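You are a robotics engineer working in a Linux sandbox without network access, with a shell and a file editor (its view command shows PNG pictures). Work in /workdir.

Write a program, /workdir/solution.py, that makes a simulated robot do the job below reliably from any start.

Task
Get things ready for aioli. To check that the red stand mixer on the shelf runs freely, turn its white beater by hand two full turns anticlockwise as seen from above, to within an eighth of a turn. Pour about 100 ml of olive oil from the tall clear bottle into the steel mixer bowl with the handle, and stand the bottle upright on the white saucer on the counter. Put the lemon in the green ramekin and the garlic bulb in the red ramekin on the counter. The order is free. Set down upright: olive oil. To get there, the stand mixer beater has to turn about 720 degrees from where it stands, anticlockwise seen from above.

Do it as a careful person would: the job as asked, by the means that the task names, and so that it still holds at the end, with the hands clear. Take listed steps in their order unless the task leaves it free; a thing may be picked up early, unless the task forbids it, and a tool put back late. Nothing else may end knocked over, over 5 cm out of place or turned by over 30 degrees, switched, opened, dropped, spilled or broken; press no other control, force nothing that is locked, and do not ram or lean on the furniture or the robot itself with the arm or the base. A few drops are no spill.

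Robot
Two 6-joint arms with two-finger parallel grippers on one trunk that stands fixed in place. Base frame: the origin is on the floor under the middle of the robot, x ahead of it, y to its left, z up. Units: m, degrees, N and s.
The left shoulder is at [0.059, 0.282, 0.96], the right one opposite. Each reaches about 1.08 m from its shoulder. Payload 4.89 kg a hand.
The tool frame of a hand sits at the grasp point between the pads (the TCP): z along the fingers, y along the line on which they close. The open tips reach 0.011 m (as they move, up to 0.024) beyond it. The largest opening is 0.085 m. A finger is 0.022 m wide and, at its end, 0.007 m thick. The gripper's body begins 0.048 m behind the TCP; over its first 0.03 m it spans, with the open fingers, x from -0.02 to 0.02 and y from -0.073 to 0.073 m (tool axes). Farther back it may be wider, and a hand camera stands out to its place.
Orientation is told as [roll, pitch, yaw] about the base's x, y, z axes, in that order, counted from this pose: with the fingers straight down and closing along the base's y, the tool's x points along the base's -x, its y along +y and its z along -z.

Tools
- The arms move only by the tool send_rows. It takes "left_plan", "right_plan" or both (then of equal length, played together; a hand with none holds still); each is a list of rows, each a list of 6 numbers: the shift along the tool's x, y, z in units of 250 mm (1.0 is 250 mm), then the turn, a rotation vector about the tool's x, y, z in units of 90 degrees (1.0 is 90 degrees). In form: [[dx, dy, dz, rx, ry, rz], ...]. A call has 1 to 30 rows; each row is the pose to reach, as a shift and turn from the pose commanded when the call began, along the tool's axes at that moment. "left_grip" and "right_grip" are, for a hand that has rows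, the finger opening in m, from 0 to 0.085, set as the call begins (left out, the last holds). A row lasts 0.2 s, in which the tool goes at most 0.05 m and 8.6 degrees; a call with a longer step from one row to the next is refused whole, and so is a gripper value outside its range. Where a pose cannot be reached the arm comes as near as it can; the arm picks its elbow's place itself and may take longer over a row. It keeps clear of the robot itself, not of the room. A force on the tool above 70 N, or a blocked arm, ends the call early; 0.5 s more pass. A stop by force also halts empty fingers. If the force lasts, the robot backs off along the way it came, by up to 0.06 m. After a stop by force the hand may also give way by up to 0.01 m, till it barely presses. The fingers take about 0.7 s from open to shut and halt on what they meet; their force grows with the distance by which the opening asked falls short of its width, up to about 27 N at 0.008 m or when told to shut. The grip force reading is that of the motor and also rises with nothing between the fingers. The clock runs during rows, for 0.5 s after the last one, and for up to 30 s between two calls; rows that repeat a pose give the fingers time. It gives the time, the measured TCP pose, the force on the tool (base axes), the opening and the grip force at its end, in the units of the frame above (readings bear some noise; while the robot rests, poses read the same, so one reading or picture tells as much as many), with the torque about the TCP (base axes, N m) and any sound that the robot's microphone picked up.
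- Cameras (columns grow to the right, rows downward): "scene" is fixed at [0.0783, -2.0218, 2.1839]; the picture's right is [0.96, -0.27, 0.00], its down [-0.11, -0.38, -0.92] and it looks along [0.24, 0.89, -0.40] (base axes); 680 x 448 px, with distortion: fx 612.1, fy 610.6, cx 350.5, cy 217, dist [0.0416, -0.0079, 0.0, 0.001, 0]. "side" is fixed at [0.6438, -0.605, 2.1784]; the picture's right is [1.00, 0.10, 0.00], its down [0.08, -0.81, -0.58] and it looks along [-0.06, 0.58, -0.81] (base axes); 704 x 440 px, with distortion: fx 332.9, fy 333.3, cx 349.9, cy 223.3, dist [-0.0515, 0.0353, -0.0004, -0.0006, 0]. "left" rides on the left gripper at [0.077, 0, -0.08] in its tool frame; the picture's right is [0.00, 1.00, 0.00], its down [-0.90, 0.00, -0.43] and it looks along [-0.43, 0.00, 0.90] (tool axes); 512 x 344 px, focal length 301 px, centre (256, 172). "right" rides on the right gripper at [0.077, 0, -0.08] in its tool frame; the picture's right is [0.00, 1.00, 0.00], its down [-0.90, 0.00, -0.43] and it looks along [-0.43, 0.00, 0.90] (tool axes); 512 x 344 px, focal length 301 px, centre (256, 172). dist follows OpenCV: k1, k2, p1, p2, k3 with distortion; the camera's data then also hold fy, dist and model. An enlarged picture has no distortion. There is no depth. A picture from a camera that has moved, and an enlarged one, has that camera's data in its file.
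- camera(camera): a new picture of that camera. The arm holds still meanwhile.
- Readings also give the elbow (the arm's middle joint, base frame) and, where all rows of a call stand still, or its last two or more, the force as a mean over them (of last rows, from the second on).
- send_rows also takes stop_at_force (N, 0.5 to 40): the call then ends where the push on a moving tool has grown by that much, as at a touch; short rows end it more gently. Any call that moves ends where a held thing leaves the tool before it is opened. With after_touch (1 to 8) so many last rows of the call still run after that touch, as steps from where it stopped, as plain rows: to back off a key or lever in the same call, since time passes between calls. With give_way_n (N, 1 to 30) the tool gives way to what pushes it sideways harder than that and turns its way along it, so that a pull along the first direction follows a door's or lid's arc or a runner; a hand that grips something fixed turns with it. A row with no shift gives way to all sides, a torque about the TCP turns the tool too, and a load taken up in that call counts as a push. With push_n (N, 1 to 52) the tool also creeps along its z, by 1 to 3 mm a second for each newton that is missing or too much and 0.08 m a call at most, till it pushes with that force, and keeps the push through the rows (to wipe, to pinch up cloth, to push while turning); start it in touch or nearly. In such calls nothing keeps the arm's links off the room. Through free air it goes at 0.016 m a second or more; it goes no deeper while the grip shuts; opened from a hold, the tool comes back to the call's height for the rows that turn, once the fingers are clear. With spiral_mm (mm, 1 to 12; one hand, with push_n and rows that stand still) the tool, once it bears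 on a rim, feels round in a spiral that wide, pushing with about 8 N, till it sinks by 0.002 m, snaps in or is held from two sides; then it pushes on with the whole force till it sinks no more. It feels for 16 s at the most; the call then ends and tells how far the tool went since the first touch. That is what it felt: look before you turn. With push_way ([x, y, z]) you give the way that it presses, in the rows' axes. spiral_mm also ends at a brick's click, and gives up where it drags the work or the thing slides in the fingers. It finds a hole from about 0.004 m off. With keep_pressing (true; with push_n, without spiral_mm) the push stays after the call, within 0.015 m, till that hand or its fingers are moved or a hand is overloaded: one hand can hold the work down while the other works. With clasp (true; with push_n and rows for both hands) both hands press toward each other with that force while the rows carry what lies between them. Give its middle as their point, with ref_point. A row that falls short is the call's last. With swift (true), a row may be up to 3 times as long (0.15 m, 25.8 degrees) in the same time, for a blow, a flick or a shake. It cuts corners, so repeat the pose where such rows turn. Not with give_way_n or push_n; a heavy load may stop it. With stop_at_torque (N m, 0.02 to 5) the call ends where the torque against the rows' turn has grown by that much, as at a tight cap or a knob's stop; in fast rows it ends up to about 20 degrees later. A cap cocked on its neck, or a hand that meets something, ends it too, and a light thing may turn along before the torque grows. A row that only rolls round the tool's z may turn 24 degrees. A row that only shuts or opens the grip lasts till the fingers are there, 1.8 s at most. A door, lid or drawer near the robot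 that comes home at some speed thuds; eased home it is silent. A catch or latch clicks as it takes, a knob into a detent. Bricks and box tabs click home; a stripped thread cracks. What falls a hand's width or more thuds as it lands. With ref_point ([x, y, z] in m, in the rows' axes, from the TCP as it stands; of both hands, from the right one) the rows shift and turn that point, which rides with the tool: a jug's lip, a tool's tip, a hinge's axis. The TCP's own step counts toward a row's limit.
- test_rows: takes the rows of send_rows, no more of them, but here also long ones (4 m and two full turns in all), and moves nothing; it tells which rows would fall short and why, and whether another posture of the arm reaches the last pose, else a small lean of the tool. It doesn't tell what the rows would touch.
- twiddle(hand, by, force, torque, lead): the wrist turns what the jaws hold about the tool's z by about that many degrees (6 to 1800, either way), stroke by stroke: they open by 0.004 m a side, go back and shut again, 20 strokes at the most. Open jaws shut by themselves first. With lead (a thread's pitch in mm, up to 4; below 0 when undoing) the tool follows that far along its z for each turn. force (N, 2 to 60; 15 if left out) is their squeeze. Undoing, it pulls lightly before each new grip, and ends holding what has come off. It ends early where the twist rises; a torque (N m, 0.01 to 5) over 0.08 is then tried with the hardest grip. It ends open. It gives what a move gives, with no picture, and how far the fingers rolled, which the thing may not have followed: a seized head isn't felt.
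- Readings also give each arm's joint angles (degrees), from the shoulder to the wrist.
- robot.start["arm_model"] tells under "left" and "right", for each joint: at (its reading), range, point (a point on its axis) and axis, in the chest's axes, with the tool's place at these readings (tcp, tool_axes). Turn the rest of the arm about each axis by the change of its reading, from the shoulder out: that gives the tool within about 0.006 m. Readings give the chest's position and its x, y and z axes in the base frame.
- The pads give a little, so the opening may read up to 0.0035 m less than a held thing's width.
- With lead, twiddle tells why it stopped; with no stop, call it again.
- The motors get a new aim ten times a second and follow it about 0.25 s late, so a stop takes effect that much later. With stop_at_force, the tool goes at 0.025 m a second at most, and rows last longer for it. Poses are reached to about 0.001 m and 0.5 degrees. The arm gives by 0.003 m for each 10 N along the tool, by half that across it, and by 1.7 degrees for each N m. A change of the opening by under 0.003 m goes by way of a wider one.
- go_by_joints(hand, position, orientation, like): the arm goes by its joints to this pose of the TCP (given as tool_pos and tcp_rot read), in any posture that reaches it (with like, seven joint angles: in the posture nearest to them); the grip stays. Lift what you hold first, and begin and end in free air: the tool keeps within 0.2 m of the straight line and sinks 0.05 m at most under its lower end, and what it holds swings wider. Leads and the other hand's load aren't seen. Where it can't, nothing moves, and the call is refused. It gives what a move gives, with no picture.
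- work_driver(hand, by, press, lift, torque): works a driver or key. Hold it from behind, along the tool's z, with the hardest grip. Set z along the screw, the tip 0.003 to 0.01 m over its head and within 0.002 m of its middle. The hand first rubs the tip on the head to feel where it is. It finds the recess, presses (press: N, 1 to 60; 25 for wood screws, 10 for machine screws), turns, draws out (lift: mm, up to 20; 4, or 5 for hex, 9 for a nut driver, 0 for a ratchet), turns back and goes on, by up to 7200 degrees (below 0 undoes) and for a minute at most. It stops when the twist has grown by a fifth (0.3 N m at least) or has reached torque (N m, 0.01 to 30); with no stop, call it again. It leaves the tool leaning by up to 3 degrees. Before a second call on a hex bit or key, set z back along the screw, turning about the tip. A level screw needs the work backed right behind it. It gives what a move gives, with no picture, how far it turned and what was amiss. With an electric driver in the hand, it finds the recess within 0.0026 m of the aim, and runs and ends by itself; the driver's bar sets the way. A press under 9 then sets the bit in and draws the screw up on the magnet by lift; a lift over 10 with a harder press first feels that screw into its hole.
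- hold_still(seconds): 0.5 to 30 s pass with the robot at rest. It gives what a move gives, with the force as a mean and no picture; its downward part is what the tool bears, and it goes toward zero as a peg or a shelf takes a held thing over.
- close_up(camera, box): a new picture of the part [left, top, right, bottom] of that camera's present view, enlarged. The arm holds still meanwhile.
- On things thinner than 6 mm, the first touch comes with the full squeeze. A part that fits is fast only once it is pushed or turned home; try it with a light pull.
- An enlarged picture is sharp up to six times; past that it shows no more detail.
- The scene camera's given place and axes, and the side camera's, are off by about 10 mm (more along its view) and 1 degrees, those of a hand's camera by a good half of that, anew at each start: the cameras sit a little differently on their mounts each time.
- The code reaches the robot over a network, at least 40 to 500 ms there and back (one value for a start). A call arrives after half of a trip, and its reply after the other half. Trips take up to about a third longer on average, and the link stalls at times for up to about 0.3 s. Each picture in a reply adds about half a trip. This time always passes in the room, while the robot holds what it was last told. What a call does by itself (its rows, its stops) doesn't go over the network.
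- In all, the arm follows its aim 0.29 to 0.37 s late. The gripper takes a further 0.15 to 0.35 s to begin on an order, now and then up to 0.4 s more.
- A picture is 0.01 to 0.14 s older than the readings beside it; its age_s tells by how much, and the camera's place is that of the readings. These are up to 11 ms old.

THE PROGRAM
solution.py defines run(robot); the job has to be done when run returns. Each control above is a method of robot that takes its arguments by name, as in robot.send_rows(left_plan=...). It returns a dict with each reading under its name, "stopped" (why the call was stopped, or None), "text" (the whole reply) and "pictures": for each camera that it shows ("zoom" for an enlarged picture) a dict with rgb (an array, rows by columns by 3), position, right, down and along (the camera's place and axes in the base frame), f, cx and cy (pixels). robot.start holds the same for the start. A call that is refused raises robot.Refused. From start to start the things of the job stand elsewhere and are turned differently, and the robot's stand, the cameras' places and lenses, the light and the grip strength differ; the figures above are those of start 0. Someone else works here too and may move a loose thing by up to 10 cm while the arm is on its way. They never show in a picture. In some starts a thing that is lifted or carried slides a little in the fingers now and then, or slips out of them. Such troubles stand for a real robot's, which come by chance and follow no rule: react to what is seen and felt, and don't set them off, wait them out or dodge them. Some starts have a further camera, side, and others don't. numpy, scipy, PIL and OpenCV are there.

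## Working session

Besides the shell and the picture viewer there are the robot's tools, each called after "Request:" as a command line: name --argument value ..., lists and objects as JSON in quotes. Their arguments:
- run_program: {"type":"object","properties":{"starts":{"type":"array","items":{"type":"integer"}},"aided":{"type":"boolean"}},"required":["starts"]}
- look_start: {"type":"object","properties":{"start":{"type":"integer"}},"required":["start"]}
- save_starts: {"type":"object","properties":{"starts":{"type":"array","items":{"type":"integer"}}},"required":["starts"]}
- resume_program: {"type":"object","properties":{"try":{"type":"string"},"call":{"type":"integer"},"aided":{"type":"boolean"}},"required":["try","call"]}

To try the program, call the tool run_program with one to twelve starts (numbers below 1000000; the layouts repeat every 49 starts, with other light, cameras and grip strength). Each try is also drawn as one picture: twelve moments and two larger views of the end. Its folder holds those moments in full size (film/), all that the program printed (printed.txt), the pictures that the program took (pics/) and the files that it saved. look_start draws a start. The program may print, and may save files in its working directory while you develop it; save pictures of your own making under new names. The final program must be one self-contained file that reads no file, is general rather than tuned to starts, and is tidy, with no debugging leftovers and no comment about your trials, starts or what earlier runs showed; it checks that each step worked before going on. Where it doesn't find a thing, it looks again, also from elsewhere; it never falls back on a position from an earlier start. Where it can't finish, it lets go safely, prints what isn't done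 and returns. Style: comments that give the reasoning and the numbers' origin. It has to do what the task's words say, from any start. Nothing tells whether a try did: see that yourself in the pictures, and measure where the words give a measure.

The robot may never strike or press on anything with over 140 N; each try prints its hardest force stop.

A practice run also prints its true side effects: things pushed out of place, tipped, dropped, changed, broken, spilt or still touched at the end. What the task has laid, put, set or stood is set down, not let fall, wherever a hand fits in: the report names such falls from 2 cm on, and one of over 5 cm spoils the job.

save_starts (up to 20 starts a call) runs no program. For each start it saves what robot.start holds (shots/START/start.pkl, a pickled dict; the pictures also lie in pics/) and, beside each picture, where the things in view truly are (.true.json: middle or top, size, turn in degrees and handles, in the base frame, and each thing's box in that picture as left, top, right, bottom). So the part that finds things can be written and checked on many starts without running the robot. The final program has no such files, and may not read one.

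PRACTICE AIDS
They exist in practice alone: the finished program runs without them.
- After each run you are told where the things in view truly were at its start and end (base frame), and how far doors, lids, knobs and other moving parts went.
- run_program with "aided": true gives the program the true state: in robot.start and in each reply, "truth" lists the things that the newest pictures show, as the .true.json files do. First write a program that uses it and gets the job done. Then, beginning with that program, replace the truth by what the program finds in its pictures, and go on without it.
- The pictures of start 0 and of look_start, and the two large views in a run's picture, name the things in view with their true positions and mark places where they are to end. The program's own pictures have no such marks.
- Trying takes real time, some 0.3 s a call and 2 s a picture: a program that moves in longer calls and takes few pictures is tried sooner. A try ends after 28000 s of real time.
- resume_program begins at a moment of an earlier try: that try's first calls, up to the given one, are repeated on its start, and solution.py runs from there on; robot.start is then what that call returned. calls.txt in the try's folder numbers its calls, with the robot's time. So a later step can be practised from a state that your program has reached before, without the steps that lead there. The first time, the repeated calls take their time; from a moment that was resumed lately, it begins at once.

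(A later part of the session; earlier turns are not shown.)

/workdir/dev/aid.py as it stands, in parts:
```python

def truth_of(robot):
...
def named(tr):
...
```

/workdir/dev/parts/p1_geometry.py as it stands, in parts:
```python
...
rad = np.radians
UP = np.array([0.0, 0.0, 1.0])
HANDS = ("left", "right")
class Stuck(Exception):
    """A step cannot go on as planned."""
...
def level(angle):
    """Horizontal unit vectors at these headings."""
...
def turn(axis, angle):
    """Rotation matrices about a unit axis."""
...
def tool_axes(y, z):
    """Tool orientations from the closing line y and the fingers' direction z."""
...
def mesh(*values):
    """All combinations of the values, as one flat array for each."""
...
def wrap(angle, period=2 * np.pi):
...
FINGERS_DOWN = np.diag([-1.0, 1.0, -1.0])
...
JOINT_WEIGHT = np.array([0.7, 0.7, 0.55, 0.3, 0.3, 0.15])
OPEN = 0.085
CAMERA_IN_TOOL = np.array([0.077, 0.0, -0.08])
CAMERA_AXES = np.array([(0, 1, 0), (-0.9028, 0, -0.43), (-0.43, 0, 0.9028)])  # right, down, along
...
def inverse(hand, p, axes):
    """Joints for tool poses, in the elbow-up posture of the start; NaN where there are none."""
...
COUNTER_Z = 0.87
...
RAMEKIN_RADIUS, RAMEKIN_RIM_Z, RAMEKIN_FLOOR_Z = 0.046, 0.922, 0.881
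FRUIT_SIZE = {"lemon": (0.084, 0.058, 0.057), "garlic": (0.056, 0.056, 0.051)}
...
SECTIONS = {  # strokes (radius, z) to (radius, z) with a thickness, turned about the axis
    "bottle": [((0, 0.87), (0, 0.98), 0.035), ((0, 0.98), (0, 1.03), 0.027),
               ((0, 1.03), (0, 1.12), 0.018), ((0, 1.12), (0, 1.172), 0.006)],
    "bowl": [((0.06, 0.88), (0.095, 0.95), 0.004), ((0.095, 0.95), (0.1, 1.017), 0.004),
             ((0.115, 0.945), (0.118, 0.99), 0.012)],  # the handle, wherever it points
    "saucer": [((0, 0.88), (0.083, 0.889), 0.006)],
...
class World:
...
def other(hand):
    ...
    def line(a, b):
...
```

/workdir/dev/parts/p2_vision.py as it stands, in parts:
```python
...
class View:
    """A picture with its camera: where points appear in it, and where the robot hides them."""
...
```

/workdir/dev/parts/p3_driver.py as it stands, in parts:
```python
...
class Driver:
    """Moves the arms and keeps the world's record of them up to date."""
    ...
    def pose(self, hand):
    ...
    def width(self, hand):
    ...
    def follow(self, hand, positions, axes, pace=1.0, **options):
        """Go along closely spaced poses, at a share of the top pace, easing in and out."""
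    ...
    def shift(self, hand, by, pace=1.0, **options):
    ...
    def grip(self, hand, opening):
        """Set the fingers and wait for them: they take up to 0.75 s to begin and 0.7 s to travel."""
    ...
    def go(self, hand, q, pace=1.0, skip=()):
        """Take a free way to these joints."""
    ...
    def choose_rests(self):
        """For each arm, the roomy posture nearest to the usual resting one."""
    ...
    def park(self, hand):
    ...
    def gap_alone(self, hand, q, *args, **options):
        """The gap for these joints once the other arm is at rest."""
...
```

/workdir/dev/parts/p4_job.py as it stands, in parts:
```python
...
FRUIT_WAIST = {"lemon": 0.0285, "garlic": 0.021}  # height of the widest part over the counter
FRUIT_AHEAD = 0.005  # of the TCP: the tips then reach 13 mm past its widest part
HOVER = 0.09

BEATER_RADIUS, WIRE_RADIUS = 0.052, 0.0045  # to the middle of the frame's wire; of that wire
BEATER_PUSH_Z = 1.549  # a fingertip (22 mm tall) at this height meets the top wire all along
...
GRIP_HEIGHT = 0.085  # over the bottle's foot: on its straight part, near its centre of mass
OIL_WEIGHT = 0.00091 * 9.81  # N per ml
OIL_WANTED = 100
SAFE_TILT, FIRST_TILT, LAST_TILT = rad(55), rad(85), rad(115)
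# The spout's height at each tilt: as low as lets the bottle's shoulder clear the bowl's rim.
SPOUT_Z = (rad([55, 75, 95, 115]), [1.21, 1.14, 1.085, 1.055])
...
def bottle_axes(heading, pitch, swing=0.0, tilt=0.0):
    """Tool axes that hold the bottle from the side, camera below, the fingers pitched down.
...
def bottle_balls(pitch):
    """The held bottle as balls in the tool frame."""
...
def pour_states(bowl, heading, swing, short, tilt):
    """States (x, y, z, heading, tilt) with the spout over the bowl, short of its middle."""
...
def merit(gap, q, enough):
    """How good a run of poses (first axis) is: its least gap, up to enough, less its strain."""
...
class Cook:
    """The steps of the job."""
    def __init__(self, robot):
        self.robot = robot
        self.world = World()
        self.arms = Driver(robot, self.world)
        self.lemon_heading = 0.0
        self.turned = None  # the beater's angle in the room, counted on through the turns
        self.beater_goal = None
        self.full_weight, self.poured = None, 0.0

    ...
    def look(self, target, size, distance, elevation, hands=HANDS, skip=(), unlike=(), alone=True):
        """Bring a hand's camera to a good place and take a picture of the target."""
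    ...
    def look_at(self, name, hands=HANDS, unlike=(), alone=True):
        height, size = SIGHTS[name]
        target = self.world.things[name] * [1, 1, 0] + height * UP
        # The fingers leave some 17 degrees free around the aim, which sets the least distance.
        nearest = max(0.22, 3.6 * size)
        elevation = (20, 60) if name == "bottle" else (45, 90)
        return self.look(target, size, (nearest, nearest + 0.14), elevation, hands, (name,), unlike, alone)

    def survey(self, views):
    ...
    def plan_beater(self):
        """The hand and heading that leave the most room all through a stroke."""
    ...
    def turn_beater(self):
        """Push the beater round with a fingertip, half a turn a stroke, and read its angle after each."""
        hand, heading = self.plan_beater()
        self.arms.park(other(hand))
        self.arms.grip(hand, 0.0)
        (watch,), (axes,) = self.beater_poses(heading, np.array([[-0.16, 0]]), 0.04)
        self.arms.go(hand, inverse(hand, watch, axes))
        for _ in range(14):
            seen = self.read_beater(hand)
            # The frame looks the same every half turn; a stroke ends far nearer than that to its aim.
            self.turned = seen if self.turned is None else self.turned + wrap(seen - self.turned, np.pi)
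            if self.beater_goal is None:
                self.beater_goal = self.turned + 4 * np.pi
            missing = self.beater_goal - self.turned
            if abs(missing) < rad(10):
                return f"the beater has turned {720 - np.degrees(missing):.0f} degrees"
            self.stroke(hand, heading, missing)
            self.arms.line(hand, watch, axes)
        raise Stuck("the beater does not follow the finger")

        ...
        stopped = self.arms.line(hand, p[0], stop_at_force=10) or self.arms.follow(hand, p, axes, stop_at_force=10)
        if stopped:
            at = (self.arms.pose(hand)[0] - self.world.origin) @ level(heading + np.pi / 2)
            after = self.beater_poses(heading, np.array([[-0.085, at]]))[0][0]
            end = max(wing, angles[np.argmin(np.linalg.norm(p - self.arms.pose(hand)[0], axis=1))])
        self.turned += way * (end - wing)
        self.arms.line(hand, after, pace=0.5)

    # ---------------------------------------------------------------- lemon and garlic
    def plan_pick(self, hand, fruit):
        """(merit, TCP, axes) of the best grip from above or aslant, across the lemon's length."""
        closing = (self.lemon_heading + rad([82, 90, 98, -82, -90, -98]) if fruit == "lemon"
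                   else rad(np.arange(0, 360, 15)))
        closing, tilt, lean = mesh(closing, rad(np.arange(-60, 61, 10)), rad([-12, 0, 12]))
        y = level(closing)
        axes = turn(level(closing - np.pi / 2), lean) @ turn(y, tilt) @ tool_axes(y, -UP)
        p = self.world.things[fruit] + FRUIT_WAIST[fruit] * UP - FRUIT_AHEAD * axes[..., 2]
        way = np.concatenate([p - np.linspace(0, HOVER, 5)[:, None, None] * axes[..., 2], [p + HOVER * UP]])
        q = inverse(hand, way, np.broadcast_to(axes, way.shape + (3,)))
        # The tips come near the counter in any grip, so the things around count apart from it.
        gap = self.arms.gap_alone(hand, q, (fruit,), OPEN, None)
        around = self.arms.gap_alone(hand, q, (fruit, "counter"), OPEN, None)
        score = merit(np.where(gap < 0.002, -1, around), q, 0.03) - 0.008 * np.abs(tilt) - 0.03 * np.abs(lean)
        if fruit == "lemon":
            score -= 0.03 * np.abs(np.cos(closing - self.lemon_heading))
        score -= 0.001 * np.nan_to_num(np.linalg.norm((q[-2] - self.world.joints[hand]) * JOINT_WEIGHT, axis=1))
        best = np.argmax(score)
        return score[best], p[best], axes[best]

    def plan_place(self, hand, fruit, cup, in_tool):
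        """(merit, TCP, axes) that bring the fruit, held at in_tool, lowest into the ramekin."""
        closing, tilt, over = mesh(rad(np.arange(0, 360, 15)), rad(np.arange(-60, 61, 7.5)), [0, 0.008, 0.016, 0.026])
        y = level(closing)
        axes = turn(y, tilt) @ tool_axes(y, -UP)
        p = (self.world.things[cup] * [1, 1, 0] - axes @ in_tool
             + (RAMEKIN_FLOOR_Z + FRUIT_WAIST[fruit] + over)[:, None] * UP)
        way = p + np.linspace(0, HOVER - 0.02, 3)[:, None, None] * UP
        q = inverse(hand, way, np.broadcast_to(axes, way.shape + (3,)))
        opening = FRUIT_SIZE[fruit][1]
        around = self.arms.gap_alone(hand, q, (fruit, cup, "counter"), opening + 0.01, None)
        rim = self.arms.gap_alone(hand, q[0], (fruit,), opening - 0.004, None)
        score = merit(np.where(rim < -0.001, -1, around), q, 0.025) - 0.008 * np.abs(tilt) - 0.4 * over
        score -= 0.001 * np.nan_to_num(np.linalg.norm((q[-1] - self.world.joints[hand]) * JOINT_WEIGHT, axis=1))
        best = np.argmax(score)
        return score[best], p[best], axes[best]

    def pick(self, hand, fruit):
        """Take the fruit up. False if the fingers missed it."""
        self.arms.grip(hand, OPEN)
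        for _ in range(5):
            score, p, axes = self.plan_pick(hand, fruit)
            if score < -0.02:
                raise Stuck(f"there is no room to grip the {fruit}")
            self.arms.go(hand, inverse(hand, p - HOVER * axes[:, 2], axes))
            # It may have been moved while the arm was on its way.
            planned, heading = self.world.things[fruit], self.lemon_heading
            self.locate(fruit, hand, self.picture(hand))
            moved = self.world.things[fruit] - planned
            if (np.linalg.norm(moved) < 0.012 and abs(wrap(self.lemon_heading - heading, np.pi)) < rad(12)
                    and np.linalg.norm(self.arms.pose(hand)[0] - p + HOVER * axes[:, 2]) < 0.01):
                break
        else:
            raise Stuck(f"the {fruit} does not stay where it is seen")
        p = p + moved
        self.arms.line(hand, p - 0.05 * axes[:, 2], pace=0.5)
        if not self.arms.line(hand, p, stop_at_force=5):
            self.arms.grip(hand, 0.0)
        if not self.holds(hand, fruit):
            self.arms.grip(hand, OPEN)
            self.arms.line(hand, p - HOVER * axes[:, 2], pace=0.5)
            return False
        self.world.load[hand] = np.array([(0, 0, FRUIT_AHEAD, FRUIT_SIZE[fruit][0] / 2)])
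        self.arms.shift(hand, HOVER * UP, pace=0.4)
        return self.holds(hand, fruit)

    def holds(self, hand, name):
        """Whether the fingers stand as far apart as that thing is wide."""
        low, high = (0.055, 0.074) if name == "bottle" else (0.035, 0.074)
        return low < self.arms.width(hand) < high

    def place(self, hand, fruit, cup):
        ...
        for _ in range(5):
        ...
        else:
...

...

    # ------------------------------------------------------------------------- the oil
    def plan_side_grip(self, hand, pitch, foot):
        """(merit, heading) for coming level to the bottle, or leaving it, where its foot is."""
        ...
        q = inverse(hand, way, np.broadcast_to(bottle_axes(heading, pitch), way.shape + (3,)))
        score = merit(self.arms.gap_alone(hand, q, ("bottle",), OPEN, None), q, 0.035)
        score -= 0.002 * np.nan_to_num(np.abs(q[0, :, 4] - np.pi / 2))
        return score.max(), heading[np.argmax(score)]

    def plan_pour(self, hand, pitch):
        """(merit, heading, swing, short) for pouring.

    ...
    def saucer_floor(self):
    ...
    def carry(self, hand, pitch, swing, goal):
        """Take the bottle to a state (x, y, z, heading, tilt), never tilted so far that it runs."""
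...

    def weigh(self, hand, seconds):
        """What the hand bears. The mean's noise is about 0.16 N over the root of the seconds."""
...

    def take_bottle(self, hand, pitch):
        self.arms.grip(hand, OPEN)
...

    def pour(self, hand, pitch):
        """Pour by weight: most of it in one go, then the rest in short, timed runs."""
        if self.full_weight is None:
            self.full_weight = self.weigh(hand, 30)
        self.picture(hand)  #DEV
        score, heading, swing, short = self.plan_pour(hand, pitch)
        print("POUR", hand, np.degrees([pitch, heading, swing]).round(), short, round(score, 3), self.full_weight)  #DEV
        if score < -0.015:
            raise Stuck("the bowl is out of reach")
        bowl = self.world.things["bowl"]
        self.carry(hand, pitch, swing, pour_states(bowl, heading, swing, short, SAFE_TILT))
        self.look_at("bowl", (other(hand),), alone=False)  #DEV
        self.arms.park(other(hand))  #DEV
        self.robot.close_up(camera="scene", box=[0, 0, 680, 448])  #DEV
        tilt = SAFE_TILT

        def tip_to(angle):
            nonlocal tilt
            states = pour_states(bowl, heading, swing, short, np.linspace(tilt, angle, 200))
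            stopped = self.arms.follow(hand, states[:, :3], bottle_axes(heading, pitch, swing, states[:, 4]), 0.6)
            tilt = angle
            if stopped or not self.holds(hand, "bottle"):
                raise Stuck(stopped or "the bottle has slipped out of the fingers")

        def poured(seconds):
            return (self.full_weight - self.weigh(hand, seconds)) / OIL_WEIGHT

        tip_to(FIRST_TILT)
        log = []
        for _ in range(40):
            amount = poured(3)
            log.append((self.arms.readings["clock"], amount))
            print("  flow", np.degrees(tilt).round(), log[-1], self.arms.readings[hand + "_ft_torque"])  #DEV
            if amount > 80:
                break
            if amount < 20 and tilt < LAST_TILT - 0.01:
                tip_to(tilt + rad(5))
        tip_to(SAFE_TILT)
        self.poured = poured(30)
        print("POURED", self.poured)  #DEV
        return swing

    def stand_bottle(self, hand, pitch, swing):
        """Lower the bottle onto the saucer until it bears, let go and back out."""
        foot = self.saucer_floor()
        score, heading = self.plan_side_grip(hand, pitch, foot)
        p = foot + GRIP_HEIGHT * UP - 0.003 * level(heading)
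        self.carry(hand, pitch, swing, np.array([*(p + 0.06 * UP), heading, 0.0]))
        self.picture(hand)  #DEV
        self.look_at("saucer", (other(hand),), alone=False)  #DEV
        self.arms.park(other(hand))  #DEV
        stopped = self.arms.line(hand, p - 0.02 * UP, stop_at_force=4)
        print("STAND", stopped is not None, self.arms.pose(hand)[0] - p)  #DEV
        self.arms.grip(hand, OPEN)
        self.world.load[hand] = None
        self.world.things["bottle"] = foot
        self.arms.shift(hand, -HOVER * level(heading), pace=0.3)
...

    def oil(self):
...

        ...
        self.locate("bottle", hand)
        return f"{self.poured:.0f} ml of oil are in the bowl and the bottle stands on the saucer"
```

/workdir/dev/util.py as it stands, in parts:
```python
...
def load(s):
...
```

```bash
cd /workdir/dev; python3 - <<'E'
p='/workdir/dev/parts/p4_job.py'; s=open(p).read()
a=s.index('    # ---------------------------------------------------------------- lemon and garlic')
b=s.index('    # ------------------------------------------------------------------------- the oil')
s=s[:a]+'''    # ---------------------------------------------------------------- lemon and garlic
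    def plan_pick(self, hand, fruit, slant):
        """(merit, TCP, axes) of the best grip across the fruit, tilted by about the slant."""
        closing = (self.lemon_heading + rad([82, 90, 98, -82, -90, -98]) if fruit == "lemon"
                   else rad(np.arange(0, 360, 15)))
        closing, tilt, lean = mesh(closing, rad(np.arange(-60, 61, 10)), rad([-12, 0, 12]))
        y = level(closing)
        axes = turn(level(closing - np.pi / 2), lean) @ turn(y, tilt) @ tool_axes(y, -UP)
        p = self.world.things[fruit] + FRUIT_WAIST[fruit] * UP - FRUIT_AHEAD * axes[..., 2]
        way = np.concatenate([p - np.linspace(0, HOVER, 5)[:, None, None] * axes[..., 2], [p + HOVER * UP]])
        q = inverse(hand, way, np.broadcast_to(axes, way.shape + (3,)))
        # The tips come near the counter in any grip, so the things around count apart from it.
        gap = self.arms.gap_alone(hand, q, (fruit,), OPEN, None)
        around = self.arms.gap_alone(hand, q, (fruit, "counter"), OPEN, None)
        score = merit(np.where(gap < 0.002, -1, around), q, 0.03) - 0.008 * np.abs(tilt - slant) - 0.03 * np.abs(lean)
        if fruit == "lemon":
            score -= 0.03 * np.abs(np.cos(closing - self.lemon_heading))
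        score -= 0.001 * np.nan_to_num(np.linalg.norm((q[-2] - self.world.joints[hand]) * JOINT_WEIGHT, axis=1))
        best = np.argmax(score)
        return score[best], p[best], axes[best]

    def plan_place(self, hand, fruit, cup, picked):
        """(merit, TCP, axes) that bring the fruit, picked with those axes, lowest into the ramekin."""
        closing, tilt, over = mesh(rad(np.arange(0, 360, 15)), rad(np.arange(-60, 61, 7.5)), [0, 0.008, 0.016, 0.026])
        y = level(closing)
        axes = turn(y, tilt) @ tool_axes(y, -UP)
        slope = np.arccos(np.clip(axes[:, 2] @ picked[2], -1, 1))  # how far the fruit is tipped
        waist = FRUIT_WAIST[fruit]
        over_floor = np.hypot(FRUIT_SIZE[fruit][0] / 2 * np.sin(slope), waist * np.cos(slope))
        p = (self.world.things[cup] * [1, 1, 0] - FRUIT_AHEAD * axes[..., 2]
             + (RAMEKIN_FLOOR_Z + over_floor + over)[:, None] * UP)
        way = p + np.linspace(0, HOVER - 0.02, 3)[:, None, None] * UP
        q = inverse(hand, way, np.broadcast_to(axes, way.shape + (3,)))
        opening = FRUIT_SIZE[fruit][1]
        around = self.arms.gap_alone(hand, q, (fruit, cup, "counter"), opening + 0.01, None)
        rim = self.arms.gap_alone(hand, q[0], (fruit,), opening - 0.004, None)
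        score = merit(np.where(rim < -0.001, -1, around), q, 0.025) - 0.008 * np.abs(tilt) - 0.4 * over
        # The lemon is longer than the ramekin is wide: it only goes in end first.
        score -= 0.03 * np.maximum(LEMON_SLOPE - slope, 0) if fruit == "lemon" else 0.002 * slope
        score -= 0.001 * np.nan_to_num(np.linalg.norm((q[-1] - self.world.joints[hand]) * JOINT_WEIGHT, axis=1))
        best = np.argmax(score)
        return score[best], p[best], axes[best]

    def pick(self, hand, fruit, slant):
        """Take the fruit up. Returns the tool's axes, or None if the fingers missed or lost it."""
        for _ in range(5):
            score, p, axes = self.plan_pick(hand, fruit, slant)
            if score < -0.03:
                raise Stuck(f"there is no room to grip the {fruit}")
            self.arms.go(hand, inverse(hand, p - HOVER * axes[:, 2], axes))
            # It may have been moved while the arm was on its way.
            planned, heading = self.world.things[fruit], self.lemon_heading
            self.locate(fruit, hand, self.picture(hand))
            moved = self.world.things[fruit] - planned
            if (np.linalg.norm(moved) < 0.012 and abs(wrap(self.lemon_heading - heading, np.pi)) < rad(12)
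                    and np.linalg.norm(self.arms.pose(hand)[0] - p + HOVER * axes[:, 2]) < 0.01):
                break
        else:
            raise Stuck(f"the {fruit} does not stay where it is seen")
        p = p + moved
        self.arms.line(hand, p - 0.05 * axes[:, 2], pace=0.5)
        self.picture(hand)  #DEV
        if not self.arms.line(hand, p, stop_at_force=5):
            self.arms.grip(hand, 0.0)
        if not self.holds(hand, fruit):
            print("MISSED", fruit, self.arms.width(hand))  #DEV
            self.arms.grip(hand, OPEN)
            self.arms.line(hand, p - HOVER * axes[:, 2], pace=0.5)
            return None
        self.world.load[hand] = np.array([(0, 0, FRUIT_AHEAD, FRUIT_SIZE[fruit][0] / 2)])
        self.arms.shift(hand, HOVER * UP, pace=0.4)
        self.picture(hand)  #DEV
        return axes if self.holds(hand, fruit) else None

    def holds(self, hand, name):
        """Whether the fingers stand as far apart as that thing is wide."""
        low, high = (0.055, 0.074) if name == "bottle" else (0.035, 0.074)
        return low < self.arms.width(hand) < high

    def place(self, hand, fruit, cup, picked):
        """Lower the fruit into the ramekin until it touches, and let go. False if it was lost."""
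        for _ in range(5):
            score, p, axes = self.plan_place(hand, fruit, cup, picked)
            if score < -0.06:
                raise Stuck(f"the {cup} is out of reach")
            self.arms.go(hand, inverse(hand, p + (HOVER - 0.02) * UP, axes), pace=0.6, skip=(fruit,))
            if not self.holds(hand, fruit):
                return False
            planned = self.world.things[cup]
            self.locate(cup, hand, self.picture(hand))
            moved = self.world.things[cup] - planned
            if np.linalg.norm(moved) < 0.012 and np.linalg.norm(self.arms.pose(hand)[0] - p - (HOVER - 0.02) * UP) < 0.01:
                break
        else:
            raise Stuck(f"the {cup} does not stay where it is seen")
        p = p + moved
        self.arms.line(hand, p + 0.055 * UP, pace=0.4)
        stopped = self.arms.line(hand, p - 0.006 * UP, stop_at_force=3)
        print("PLACE", fruit, hand, "tilts", np.degrees(np.arcsin([picked[2, 0], axes[2, 0]])).round(), "plan z", p[2].round(3), "over", (self.arms.pose(hand)[0] - p)[2].round(3), bool(stopped), self.arms.width(hand))  #DEV
        # Only a little wider: the ramekin's wall is close behind the fingers.
        self.arms.grip(hand, self.arms.width(hand) + 0.009)
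        self.world.load[hand] = None
        self.world.things[fruit] = self.world.things[cup] + (RAMEKIN_FLOOR_Z - COUNTER_Z) * UP
        self.arms.line(hand, p + 0.025 * UP, pace=0.15)
        self.arms.line(hand, p + (HOVER - 0.02) * UP, pace=0.5)
        return True

    def put_in(self, fruit, cup):
        def worth(option):
            score, _, axes = self.plan_pick(option[0], fruit, option[1])
            return score + self.plan_place(option[0], fruit, cup, axes)[0]

        slants = [-LEMON_SLOPE / 2, LEMON_SLOPE / 2] if fruit == "lemon" else [0.0]
        for _ in range(4):
            hand, slant = max(((h, s) for h in HANDS for s in slants), key=worth)
            self.arms.park(other(hand))
            self.locate(cup, hand)
            self.locate(fruit, hand)
            picked = self.pick(hand, fruit, slant)
            placed = picked is not None and self.place(hand, fruit, cup, picked)
            self.world.load[hand] = None
            self.arms.grip(hand, OPEN)
            if placed and self.lies_in(fruit, cup, hand):
                return f"the {fruit} is in the {cup}"
        raise Stuck(f"the {fruit} does not stay in the fingers or in the {cup}")

'''+s[b:]
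s=s.replace('HOVER = 0.09\n','HOVER = 0.09\nLEMON_SLOPE = rad(55)  # tipped so far, it is 67 mm across, and the ramekin 81 mm inside\n')
s=s.replace('''SAFE_TILT, FIRST_TILT, LAST_TILT = rad(55), rad(85), rad(115)
''','''SAFE_TILT = rad(55)  # the oil begins to run at about 95 degrees
POUR_TILT = rad(110)  # past 104 degrees the bottle's shoulder drains, however little is left
FLOW, FLOW_DOUBT = 4.5, 1.0  # ml/s through the spout at that tilt, by weight
TIPPING_TIME = 1.5  # s of full flow that tipping in and out again is worth
WEIGHT_NOISE = 0.16  # N, of the mean force over one second
''')
a=s.index('    def weigh(self'); b=s.index('    def take_bottle')
s=s[:a]+'''    def weigh(self, hand, seconds, running=False):
        """Add a weighing of the bottle to the record, and work out the flow from all of them."""
        reply = self.arms.note(self.robot.hold_still(seconds=seconds))
        self.weighings.append((self.run_time + running * seconds / 2, -reply[hand + "_mean force"][2], seconds))
        times, weights, lengths = np.array(self.weighings).T
        # Least squares for weight = full weight - flow * time run, with the usual flow as one more row.
        trust = np.append(np.sqrt(lengths) / WEIGHT_NOISE, 1 / FLOW_DOUBT)
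        rows = np.vstack([np.column_stack([np.ones_like(times), -OIL_WEIGHT * times]), [0, 1]])
        self.flow = np.linalg.lstsq(rows * trust[:, None], np.append(weights, FLOW) * trust, rcond=None)[0][1]
        print("  weigh", np.round(self.weighings[-1], 3), round(self.flow, 2))  #DEV
        if not self.holds(hand, "bottle"):
            raise Stuck("the bottle has slipped out of the fingers")

'''+s[b:]
a=s.index('    def pour(self'); b=s.index('    def stand_bottle')
s=s[:a]+'''    def pour(self, hand, pitch):
        """Pour by weight: four fifths at first, then what a long weighing finds missing."""
        self.weigh(hand, 30)
        self.picture(hand)  #DEV
        for _ in range(4):
            score, heading, swing, short = self.plan_pour(hand, pitch)
            print("POUR", hand, np.degrees([pitch, heading, swing]).round(), short, round(score, 3))  #DEV
            if score < -0.015:
                raise Stuck("the bowl is out of reach")
            bowl = self.world.things["bowl"]
            self.carry(hand, pitch, swing, pour_states(bowl, heading, swing, short, SAFE_TILT))
            self.picture(hand)  #DEV
            self.watch("bowl", other(hand))
            if np.linalg.norm(self.world.things["bowl"] - bowl) < 0.015:
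                break
        else:
            raise Stuck("the bowl does not stay where it is seen")

        def tip(start, end):
            states = pour_states(bowl, heading, swing, short, np.linspace(start, end, 200))
            return self.arms.follow(hand, states[:, :3], bottle_axes(heading, pitch, swing, states[:, 4]), 0.6)

        for aim, settle in ((0.8 * OIL_WANTED, 30), (OIL_WANTED, 15), (OIL_WANTED, 15)):
            if self.flow * self.run_time > OIL_WANTED - 6:
                break
            if tip(SAFE_TILT, POUR_TILT):
                raise Stuck("the bottle has met something over the bowl")
            before, began = self.run_time + TIPPING_TIME, self.arms.readings["clock"]
            while True:
                self.run_time = before + self.arms.readings["clock"] - began
                left = aim / max(self.flow, 1.0) - self.run_time
                if left < 0.5:
                    break
                self.weigh(hand, min(left, 5), running=True)
            tip(POUR_TILT, SAFE_TILT)
            self.weigh(hand, settle)
        print("POURED", self.flow * self.run_time, (self.weighings[0][1] - self.weighings[-1][1]) / OIL_WEIGHT)  #DEV
        return swing

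'''+s[b:]
a=s.index('    def stand_bottle'); b=s.index('        stopped = self.arms.line(hand, p - 0.02 * UP')
s=s[:a]+'''    def stand_bottle(self, hand, pitch, swing):
        """Lower the bottle onto the saucer until it bears, let go and back out."""
        for _ in range(4):
            foot = self.saucer_floor()
            score, heading = self.plan_side_grip(hand, pitch, foot)
            p = foot + GRIP_HEIGHT * UP - 0.003 * level(heading)
            self.carry(hand, pitch, swing, np.array([*(p + 0.06 * UP), heading, 0.0]))
            self.picture(hand)  #DEV
            self.watch("saucer", other(hand))
            if np.linalg.norm(self.saucer_floor() - foot) < 0.012:
                break
        else:
            raise Stuck("the saucer does not stay where it is seen")
'''+s[b:]
s=s.replace('self.full_weight, self.poured = None, 0.0','self.weighings, self.flow, self.run_time = [], FLOW, 0.0')
s=s.replace('{self.poured:.0f}','{self.flow * self.run_time:.0f}')
s=s.replace('''        self.arms.grip(hand, OPEN)
        for _ in range(5):
            self.locate("bottle", hand)''','''        for _ in range(5):
            self.locate("bottle", hand)''')
s=s.replace('''            if abs(missing) < rad(10):
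''','''            if abs(missing) < rad(10):
                self.arms.grip(hand, OPEN)
''')
s=s.replace('''        return self.look(target, size, (nearest, nearest + 0.14), elevation, hands, (name,), unlike, alone)
''','''        return (self.look(target, size, (nearest, nearest + 0.14), elevation, hands, (name,), unlike, alone)
                or self.look(target, size, (nearest, 0.8), (15, 90), hands, (name,), unlike, alone))
''')
open(p,'w').write(s)
E
cat > aided.py <<'E'
import pickle,time,traceback
class Spy(Driver):
    def note(s,reply):
        r=Driver.note(s,reply)
        if 'truth' in reply and hasattr(s,'cook'): s.cook.see(named(reply['truth']))
        if reply.get('stopped') and 'asked' not in str(reply['stopped']): print('   stopped:',str(reply['stopped'])[:110],reply.get('clock'))
        return r
class Aided(Cook):
    log=[]; tag=''
    def picture(s,hand):
        r=s.robot.camera(camera=hand); v=View(r['pictures'][hand],s.world,hand); v.truth=named(r['truth'])
        s.log.append(dict(tag=s.tag,hand=hand,pic=r['pictures'][hand],truth=v.truth,pose=s.arms.pose(hand),width=s.arms.width(hand),opening=dict(s.world.opening),joints=dict(s.world.joints),load=dict(s.world.load),clock=s.arms.readings['clock']))
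        s.see(v.truth)
        for n,c in s.last.items():
            p,ax=s.arms.pose(hand)
            if s.world.load[hand] is not None and n in v.truth and np.linalg.norm(c-p)<0.1 and n in('lemon','garlic','bottle'): print('   in hand',n,((c-p)@ax*1000).round(),'tilt',v.truth[n]['tilt'],'w',s.arms.width(hand),'t',s.arms.readings['clock'])
        return v
    def see(s,T):
        for n in SECTIONS:
            if n in T:
                c=np.array(T[n]['centre']); P=[s.arms.pose(h)[0] for h in HANDS]
                if n in s.last and np.linalg.norm(c-s.last[n])>0.004 and not any(s.world.load[h] is not None and np.linalg.norm(p-c)<0.1 for h,p in zip(HANDS,P)): print('   moved',n,s.last[n],'->',c,T[n].get('tilt'),'t',s.arms.readings['clock'],s.tag,'dist',[round(float(np.linalg.norm(p-s.last[n])),2) for p in P])
                s.last[n]=c
    def read_beater(s,hand):
        s.tag='beater'; a=s.picture(hand).truth['beater']['now']; return rad(90+a)
    def locate(s,name,hand,view=None):
        s.tag=name+(' near' if view else ''); 
        if view is not None: s.log[-1]['tag']=s.tag
        view=view or s.look_at(name,(hand,))
        if name not in view.truth: print('NOT SEEN',name); view=s.look_at(name,(hand,)) if s.world.load[hand] is None else view
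        if name in view.truth:
            t=view.truth[name]; s.world.things[name]=np.array(t['centre'][:2]+[max(t['foot_top_z'][0],COUNTER_Z) if name in FRUIT_SIZE else COUNTER_Z])
            if name=='lemon': s.lemon_heading=rad(t['yaw'])
        s.tag='other'
    def watch(s,name,hand):
        s.tag='watch '+name; v=s.look_at(name,(hand,),alone=False)
        if v is None or name not in v.truth: print('NO WATCH',name,v is None)
        else: s.world.things[name]=np.array(v.truth[name]['centre'][:2]+[COUNTER_Z])
        s.arms.park(hand); s.tag='other'
    def lies_in(s,fruit,cup,hand):
        s.tag='check '+fruit; v=s.look_at(cup,(hand,)); d=s.last[fruit]-s.last[cup]; print('IN',fruit,d,v.truth.get(fruit,{}).get('tilt')); return np.hypot(*d[:2])<0.03
def run(robot):
    np.set_printoptions(precision=3,suppress=True); t0=time.time()
    c=Aided(robot); W=c.world; c.arms=A=Spy(robot,W); T=truth_of(robot); c.last={}; c.log=[]; c.see(T); A.cook=c
    b=np.array(T['beater']['centre']); W.origin=b*[1,1,0]; W.yaw=-np.pi/2 if b[1]<-0.5 else 0.
    def step(f,*a):
        try: r=f(*a)
        except Exception: r=None; traceback.print_exc(file=__import__('sys').stdout,limit=-2)
        print(r,'real',round(time.time()-t0),'sim',A.readings['clock'])
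        pickle.dump(dict(start=robot.start,log=c.log,origin=W.origin,yaw=W.yaw),open('views.pkl','wb'))
    def survey():
        A.choose_rests(); c.tag='survey'; c.survey([View(robot.start['pictures'][h],W,h) for h in HANDS])
        for n in SECTIONS: W.things[n]=np.array([*c.last[n][:2],COUNTER_Z])
        c.lemon_heading=rad(next(e['truth']['lemon']['yaw'] for e in [dict(truth=T)]+c.log if 'lemon' in e['truth']))
        for n in('bottle','bowl'):
            c.tag=n; v=c.look_at(n); c.look_at(n,unlike=[v.eye])
        W.surveyed=True
        hand,heading=c.plan_beater()
        c.tag='beater far'; v=c.look(W.origin+1.51*UP,0.06,(0.26,0.36),(-10,15),(hand,),skip=('beater',)); c.look(W.origin+1.51*UP,0.06,(0.26,0.36),(-10,15),(hand,),skip=('beater',),unlike=[v.eye])
    step(survey); step(c.turn_beater); step(c.put_in,'lemon','green ramekin'); step(c.put_in,'garlic','red ramekin'); step(c.oil)
    for h in HANDS: A.park(h)
E
cat > build.sh <<'E'
cd /workdir; cat dev/parts/p1_geometry.py dev/parts/p2_vision.py dev/parts/p3_driver.py dev/parts/p4_job.py "$@" > solution.py
E
cat > fake.py <<'E'
"""Kinematic stand-in for the robot, to catch crashes without a run."""
import sys,json,pickle,numpy as np,os
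exec(open('/workdir/solution.py').read())
class Fake:
    class Refused(Exception): pass
    def __init__(s,n):
        s.start=pickle.load(open(f'/workdir/shots/{n}/start.pkl','rb')); s.truth=json.load(open(f'/workdir/shots/{n}/pics/000_scene.true.json'))['things']
        have={(t['name'],tuple(t['centre'])) for t in s.truth}
        for f in('side','left','right'):
            for t in json.load(open(f'/workdir/shots/{n}/pics/000_{f}.true.json'))['things']:
                if (t['name'],tuple(t['centre'])) not in have: s.truth.append(t); have.add((t['name'],tuple(t['centre'])))
        s.start['truth']=s.truth; s.r=dict(s.start); s.T=named(s.truth); s.held={h:None for h in HANDS}; s.n=0
        s.pose={h:(np.array(s.r[h+'_tool_pos']),FINGERS_DOWN.copy()) for h in HANDS}; s.w=6.7
    def send_rows(s,**k):
        for h in HANDS:
            if h+'_plan' in k:
                rows=np.array(k[h+'_plan']); assert 1<=len(rows)<=30; p0,a0=s.pose[h]; pl,al=p0,a0
                for r in rows:
                    p=p0+a0@r[:3]*.25; a=a0@Rotation.from_rotvec(r[3:]*np.pi/2).as_matrix()
                    assert np.linalg.norm(p-pl)<=.05 and Rotation.from_matrix(al.T@a).magnitude()<=rad(8.6),'step'
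                    pl,al=p,a
                    if np.isnan(inverse(h,p,a)[0]): s.n+=1
                s.pose[h]=p,a; s.r['clock']+=.2*len(rows)+.7; q=inverse(h,p,a)
                if not np.isnan(q[0]): s.r[h+'_joint angles']=list(np.insert(np.degrees(q),2,0))
                s.r[h+'_tool_pos']=list(p); s.r[h+'_tcp_rot']=list(Rotation.from_matrix(a@FINGERS_DOWN).as_euler('xyz',degrees=True))
                if s.held[h]: n,off=s.held[h]; s.T[n]['centre']=list(p+a@off)
                if h+'_grip' in k:
                    g=k[h+'_grip']; assert 0<=g<=.085; s.held[h]=None
                    for n,w,d in(('lemon',.055,.02),('garlic',.055,.02),('bottle',.065,.08)):
                        if g<w and np.linalg.norm(p-s.T[n]['centre'])<d: g=w; s.held[h]=n,(s.T[n]['centre']-p)@a
                    s.r[h+'_gripper_width']=g
        s.T['beater']['now']=COOK[0].turned and np.degrees(COOK[0].turned)-90 or 0
        return dict(s.r)
    def hold_still(s,seconds):
        assert .5<=seconds<=30; s.r['clock']+=seconds+.3; return dict(s.r,**{h+'_mean force':[0,0,-(6.7-OIL_WEIGHT*4*COOK[0].run_time)] for h in HANDS})
    def camera(s,camera):
        p,a=s.pose[camera]; ax=CAMERA_AXES@a.T; s.T['beater']['now']=COOK[0].turned and np.degrees(COOK[0].turned)-90 or 0
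        return dict(truth=s.truth,pictures={camera:dict(s.start['pictures'][camera],position=p+a@CAMERA_IN_TOOL,right=ax[0],down=ax[1],along=ax[2])})
COOK=[0]; oi=Cook.__init__
def ni(s,r): oi(s,r); COOK[0]=s
Cook.__init__=ni
os.makedirs('/tmp/fake',exist_ok=True); os.chdir('/tmp/fake')
for n in sys.argv[1:]:
    print('== start',n); f=Fake(n); run(f); print('rows without a pose',f.n)
E
sh build.sh dev/aid.py dev/aided.py; python3 fake.py 0 35 2>&1 | grep -v "weigh\|in hand\|moved"
```

```text
<string>:469: UserWarning: Gimbal lock detected. Setting third angle to zero since it is not possible to uniquely determine all angles.
<string>:485: UserWarning: Gimbal lock detected. Setting third angle to zero since it is not possible to uniquely determine all angles.
== start 0
None real 9 sim 53.7
the beater has turned 720 degrees real 10 sim 104.10000000000004
PLACE lemon right tilts [ 30. -30.] plan z 0.924 over -0.006 False 0.055
IN lemon [0.    0.    0.018] 0
the lemon is in the green ramekin real 21 sim 146.00000000000009
PLACE garlic right tilts [  0. -52.] plan z 0.926 over -0.006 False 0.055
IN garlic [-0.003 -0.002  0.024] 0
the garlic is in the red ramekin real 30 sim 184.40000000000012
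POUR left [22.  0. 90.] 0.005 0.027
POURED 102.14444041771527 100.9988347493438
STAND False [-0.   -0.   -0.02]
102 ml of oil are in the bowl and the bottle stands on the saucer real 35 sim 365.04970868733614
rows without a pose 0
== start 35
None real 6 sim 51.3
the beater has turned 720 degrees real 7 sim 101.50000000000004
PLACE lemon right tilts [ 30. -30.] plan z 0.924 over -0.006 False 0.055
IN lemon [0.    0.    0.018] 0
the lemon is in the green ramekin real 13 sim 140.60000000000005
PLACE garlic right tilts [-30. -15.] plan z 0.915 over -0.006 False 0.055
IN garlic [ 0.    -0.001  0.013] 0
the garlic is in the red ramekin real 26 sim 181.00000000000006
POUR right [ 29.  30. -72.] 0.005 0.025
POURED 102.14444041771527 100.9988347493438
Traceback (most recent call last):
  File "<string>", line 941, in carry
  File "<string>", line 505, in travel
Stuck: the right arm finds no free way
None real 45 sim 336.34970868733615
rows without a pose 0
```

```bash
cd /workdir/dev; cat > /tmp/dbg.py <<'E'
import sys; sys.argv=['x']
exec(open('/workdir/dev/fake.py').read())
ot=Driver.travel
def nt(s,hand,start,goal,joints_of,draw,weight,pace,skip=()):
    try: return ot(s,hand,start,goal,joints_of,draw,weight,pace,skip)
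    except Stuck:
        print('start',start,'goal',goal); S=np.linspace(start,goal,12); q=joints_of(S); print(np.degrees(q).round(),s.world.gap(hand,q,skip)); raise
Driver.travel=nt
Cook.turn_beater=lambda s:None
run(Fake(35))
E
python3 /tmp/dbg.py 2>&1 | grep -A18 "^start"
```

```text
start [ 0.66  -0.659  1.084 -5.76   0.96 ] goal [ 0.319 -0.65   1.028 -2.88   0.   ]
[[ -52.   26.   75.   64.   39.  -70.]
 [ -52.   30.   68.   53.   48.  -88.]
 [ -51.   32.   64.   46.   56. -103.]
 [ -50.   33.   62.   42.   65. -116.]
 [ -49.   33.   62.   40.   74. -128.]
 [ -47.   32.   64.   40.   82. -140.]
 [ -46.   30.   68.   42.   91. -152.]
 [ -44.   28.   73.   44.   99. -163.]
 [  nan   nan   nan   nan   nan   nan]
 [  nan   nan   nan   nan   nan   nan]
 [ -38.   14.   97.   59.  124.  162.]
 [ -36.    7.  107.   66.  133.  149.]] [ 0.047  0.028  0.021  0.02   0.024  0.035  0.052  0.066 -1.    -1.
 -0.028 -0.017]
Traceback (most recent call last):
  File "/tmp/dbg.py", line 5, in nt
    try: return ot(s,hand,start,goal,joints_of,draw,weight,pace,skip)
                ~~^^^^^^^^^^^^^^^^^^^^^^^^^^^^^^^^^^^^^^^^^^^^^^^^^^^
  File "<string>", line 505, in travel
```

```bash
cd /workdir/dev; python3 - <<'E'
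p='/workdir/dev/parts/p4_job.py'; s=open(p).read()
old=s[s.index('        score = merit(self.arms.gap_alone(hand, q, ("bottle",), OPEN, None), q, 0.035)'):s.index('        return score.max(), heading[np.argmax(score)]')]
new='''        gap = self.arms.gap_alone(hand, q, ("bottle",), OPEN, None)
        # The bottle's upper part must clear the arm and the room, held as well as from the hover.
        for i, back in ((0, 0.0), (3, HOVER)):
            neck = bottle_balls(pitch)[3:] + np.append(back * bottle_axes(0.0, pitch)[0], 0)
            gap[i] = self.arms.gap_alone(hand, q[i], ("bottle",), OPEN, neck)
        # With the last two joints near their middles, the way to and from the pouring is free.
        score = merit(gap, q, 0.035) - 0.003 * np.nan_to_num(np.abs(q[0, :, 4] - np.pi / 2) + np.abs(q[0, :, 5]))
'''
s=s.replace(old,new); open(p,'w').write(s)
E
sh build.sh dev/aid.py dev/aided.py
cat > /tmp/dbg.py <<'E'
import sys,warnings; warnings.simplefilter('ignore'); A=sys.argv[1:]; sys.argv=['x']
exec(open('/workdir/dev/fake.py').read())
Cook.turn_beater=lambda s:None; Cook.survey=lambda s,v:None
for n in A: print('== start',n); f=Fake(n); run(f); print('rows without a pose',f.n,flush=True)
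E
(python3 /tmp/dbg.py 35 9 18 $(seq 1 2 15) > /tmp/o1.txt 2>&1 & python3 /tmp/dbg.py $(seq 2 2 16) 20 27 41 > /tmp/o2.txt 2>&1; wait); cat /tmp/o1.txt /tmp/o2.txt | grep  "^==\|PLACE\|POUR \|Stuck\|Error\|pose [1-9]" | sed 's/ over.*//; s/plan z //;s/PLACE//;s/tilts//' | tr '\n' ' ' | sed 's/==/\n/g'
```

```text
 start 35  lemon right  [ 30. -30.] 0.924  garlic right  [-30. -15.] 0.915 POUR right [ 29.  30. -72.] 0.005 0.025 
 start 9  lemon left  [ 30. -30.] 0.924  garlic left  [-10. -22.] 0.915 POUR left [ 29. -20.  90.] 0.005 0.029 
 start 18  lemon right  [ 30. -30.] 0.924  garlic right  [  0. -52.] 0.926 POUR left [ 29. 150. -90.] 0.005 0.027 Stuck: the left arm finds no free way 
 start 1  lemon left  [-50.   7.] 0.925  garlic right  [  0. -22.] 0.916 POUR left [ 22.  80. -54.] 0.005 0.021 
 start 3  lemon right  [ 30. -45.] 0.926  garlic right  [  0. -30.] 0.916 POUR right [ 22.  80. -90.] 0.005 0.029 
 start 5  lemon left  [ 30. -30.] 0.924  garlic right  [  0. -15.] 0.915 POUR left [ 29. 100. -72.] 0.005 0.025 
 start 7  lemon right  [ 30. -30.] 0.924  garlic right  [-20. -22.] 0.915 POUR right [ 22.  60. -72.] 0.025 0.019 
 start 9  lemon left  [ 30. -30.] 0.924  garlic left  [-10. -22.] 0.915 POUR left [ 29. -20.  90.] 0.005 0.029 
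 start 11  lemon right  [ 30. -45.] 0.926  garlic right  [-20.   7.] 0.909 POUR right [29. 50. 90.] 0.005 0.029 
 start 13  lemon right  [ 30. -30.] 0.924  garlic right  [-10. -22.] 0.915 POUR left [ 22. 100. -72.] 0.005 0.025 Stuck: the left arm finds no free way 
 start 15  lemon right  [ 30. -30.] 0.924  garlic right  [  0. -38.] 0.917 POUR left [ 29. 130. -90.] 0.005 0.029 Stuck: the left arm finds no free way 
 start 2  lemon right  [-30.  53.] 0.926  garlic right  [-30. -30.] 0.914 POUR right [ 22.  90. -90.] 0.005 0.028 
 start 4  lemon right  [ 30. -30.] 0.924  garlic right  [-20. -22.] 0.915 POUR left [ 29. 110. -72.] 0.005 0.025 
 start 6  lemon right  [ 30. -30.] 0.924  garlic right  [-10.   0.] 0.915 POUR left [ 29. 110. -72.] 0.005 0.025 
 start 8  lemon right  [ 30. -30.] 0.924  garlic right  [-10. -30.] 0.915 POUR left [ 29. 130. -90.] 0.005 0.027 Stuck: the left arm finds no free way 
 start 10  lemon right  [ 30. -30.] 0.924  garlic right  [-30. -30.] 0.914 POUR left [ 29.  90. -72.] 0.005 0.025 
 start 12  lemon right  [ 30. -30.] 0.924  garlic right  [-30. -53.] 0.922 POUR left [ 22. 120. -72.] 0.005 0.025 Stuck: the left arm finds no free way 
 start 14  lemon right  [ 30. -30.] 0.924  garlic right  [  0. -30.] 0.916 POUR left [ 22. 100. -72.] 0.005 0.025 Stuck: the left arm finds no free way 
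 start 16  lemon right  [ 30. -30.] 0.924  garlic right  [-10. -22.] 0.915 POUR left [ 22. 100. -72.] 0.005 0.025 Stuck: the left arm finds no free way 
 start 20  lemon right  [ 30. -30.] 0.924  garlic right  [-10. -30.] 0.915 POUR right [ 22.  80. -90.] 0.005 0.029 
 start 27  lemon right  [ 30. -30.] 0.924  garlic right  [  0. -45.] 0.917 POUR right [29. 50. 90.] 0.005 0.029 
 start 41  lemon right  [ 30. -30.] 0.924  garlic left  [  0. -22.] 0.916 POUR left [ 29. 100. -72.] 0.005 0.025 
```

```bash
cd /workdir/dev; cat > /tmp/dbg2.py <<'E'
import sys,warnings; warnings.simplefilter('ignore'); A=sys.argv[1:]; sys.argv=['x']
exec(open('/workdir/dev/fake.py').read())
ot=Driver.travel
def nt(s,hand,start,goal,joints_of,draw,weight,pace,skip=()):
    try: return ot(s,hand,start,goal,joints_of,draw,weight,pace,skip)
    except Stuck:
        print('start',start,'goal',goal); S=np.linspace(start,goal,6); q=joints_of(S); print(np.degrees(q).round(),s.world.gap(hand,q,skip)); raise
Driver.travel=nt
Cook.turn_beater=lambda s:None; Cook.survey=lambda s,v:None
def pi(s,f,c): s.world.things[f]=s.world.things[c]+0.02*UP
Cook.put_in=pi
for n in A: print('== start',n); run(Fake(n))
E
python3 /tmp/dbg2.py 13 15 18 2>&1 | grep -A6 "^start"
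```

```text
start [0.457 0.219 1.015 0.175 0.   ] goal [0.42  0.337 1.084 1.745 0.96 ]
[[ 27.  10. 148. 221. 124.  16.]
 [ 33.   4. 140. 186. 146.  32.]
 [ nan  nan  nan  nan  nan  nan]
 [ 29.   2. 112.  84. 147.  90.]
 [ 22.   9.  99.  61. 136.  98.]
 [ 13.  14.  90.  47. 125.  99.]] [ 0.049  0.029 -1.     0.028  0.04   0.051]
--
start [0.484 0.206 1.015 0.262 0.   ] goal [0.358 0.31  1.084 2.269 0.96 ]
[[ 28.   6. 141. 200. 127.  24.]
 [ nan  nan  nan  nan  nan  nan]
 [ 35.   5. 112.  86. 148. 100.]
 [ 29.  13.  98.  55. 135. 117.]
 [ 20.  17.  90.  41. 120. 120.]
 [  8.  18.  90.  34. 106. 117.]] [ 0.05  -1.     0.021  0.023  0.031  0.036]
--
start [0.435 0.422 1.084 2.618 0.96 ] goal [0.439 0.089 1.028 0.    0.   ]
[[-11.  26.  79.  31. 106. 117.]
 [  7.  22.  84.  39. 119. 120.]
 [ 24.  16.  93.  53. 134. 118.]
 [ 37.   7. 108.  83. 148. 103.]
 [ nan  nan  nan  nan  nan  nan]
 [ 42.   7. 136. 197. 126.  24.]] [ 0.036  0.029  0.023  0.027 -1.     0.046]
```

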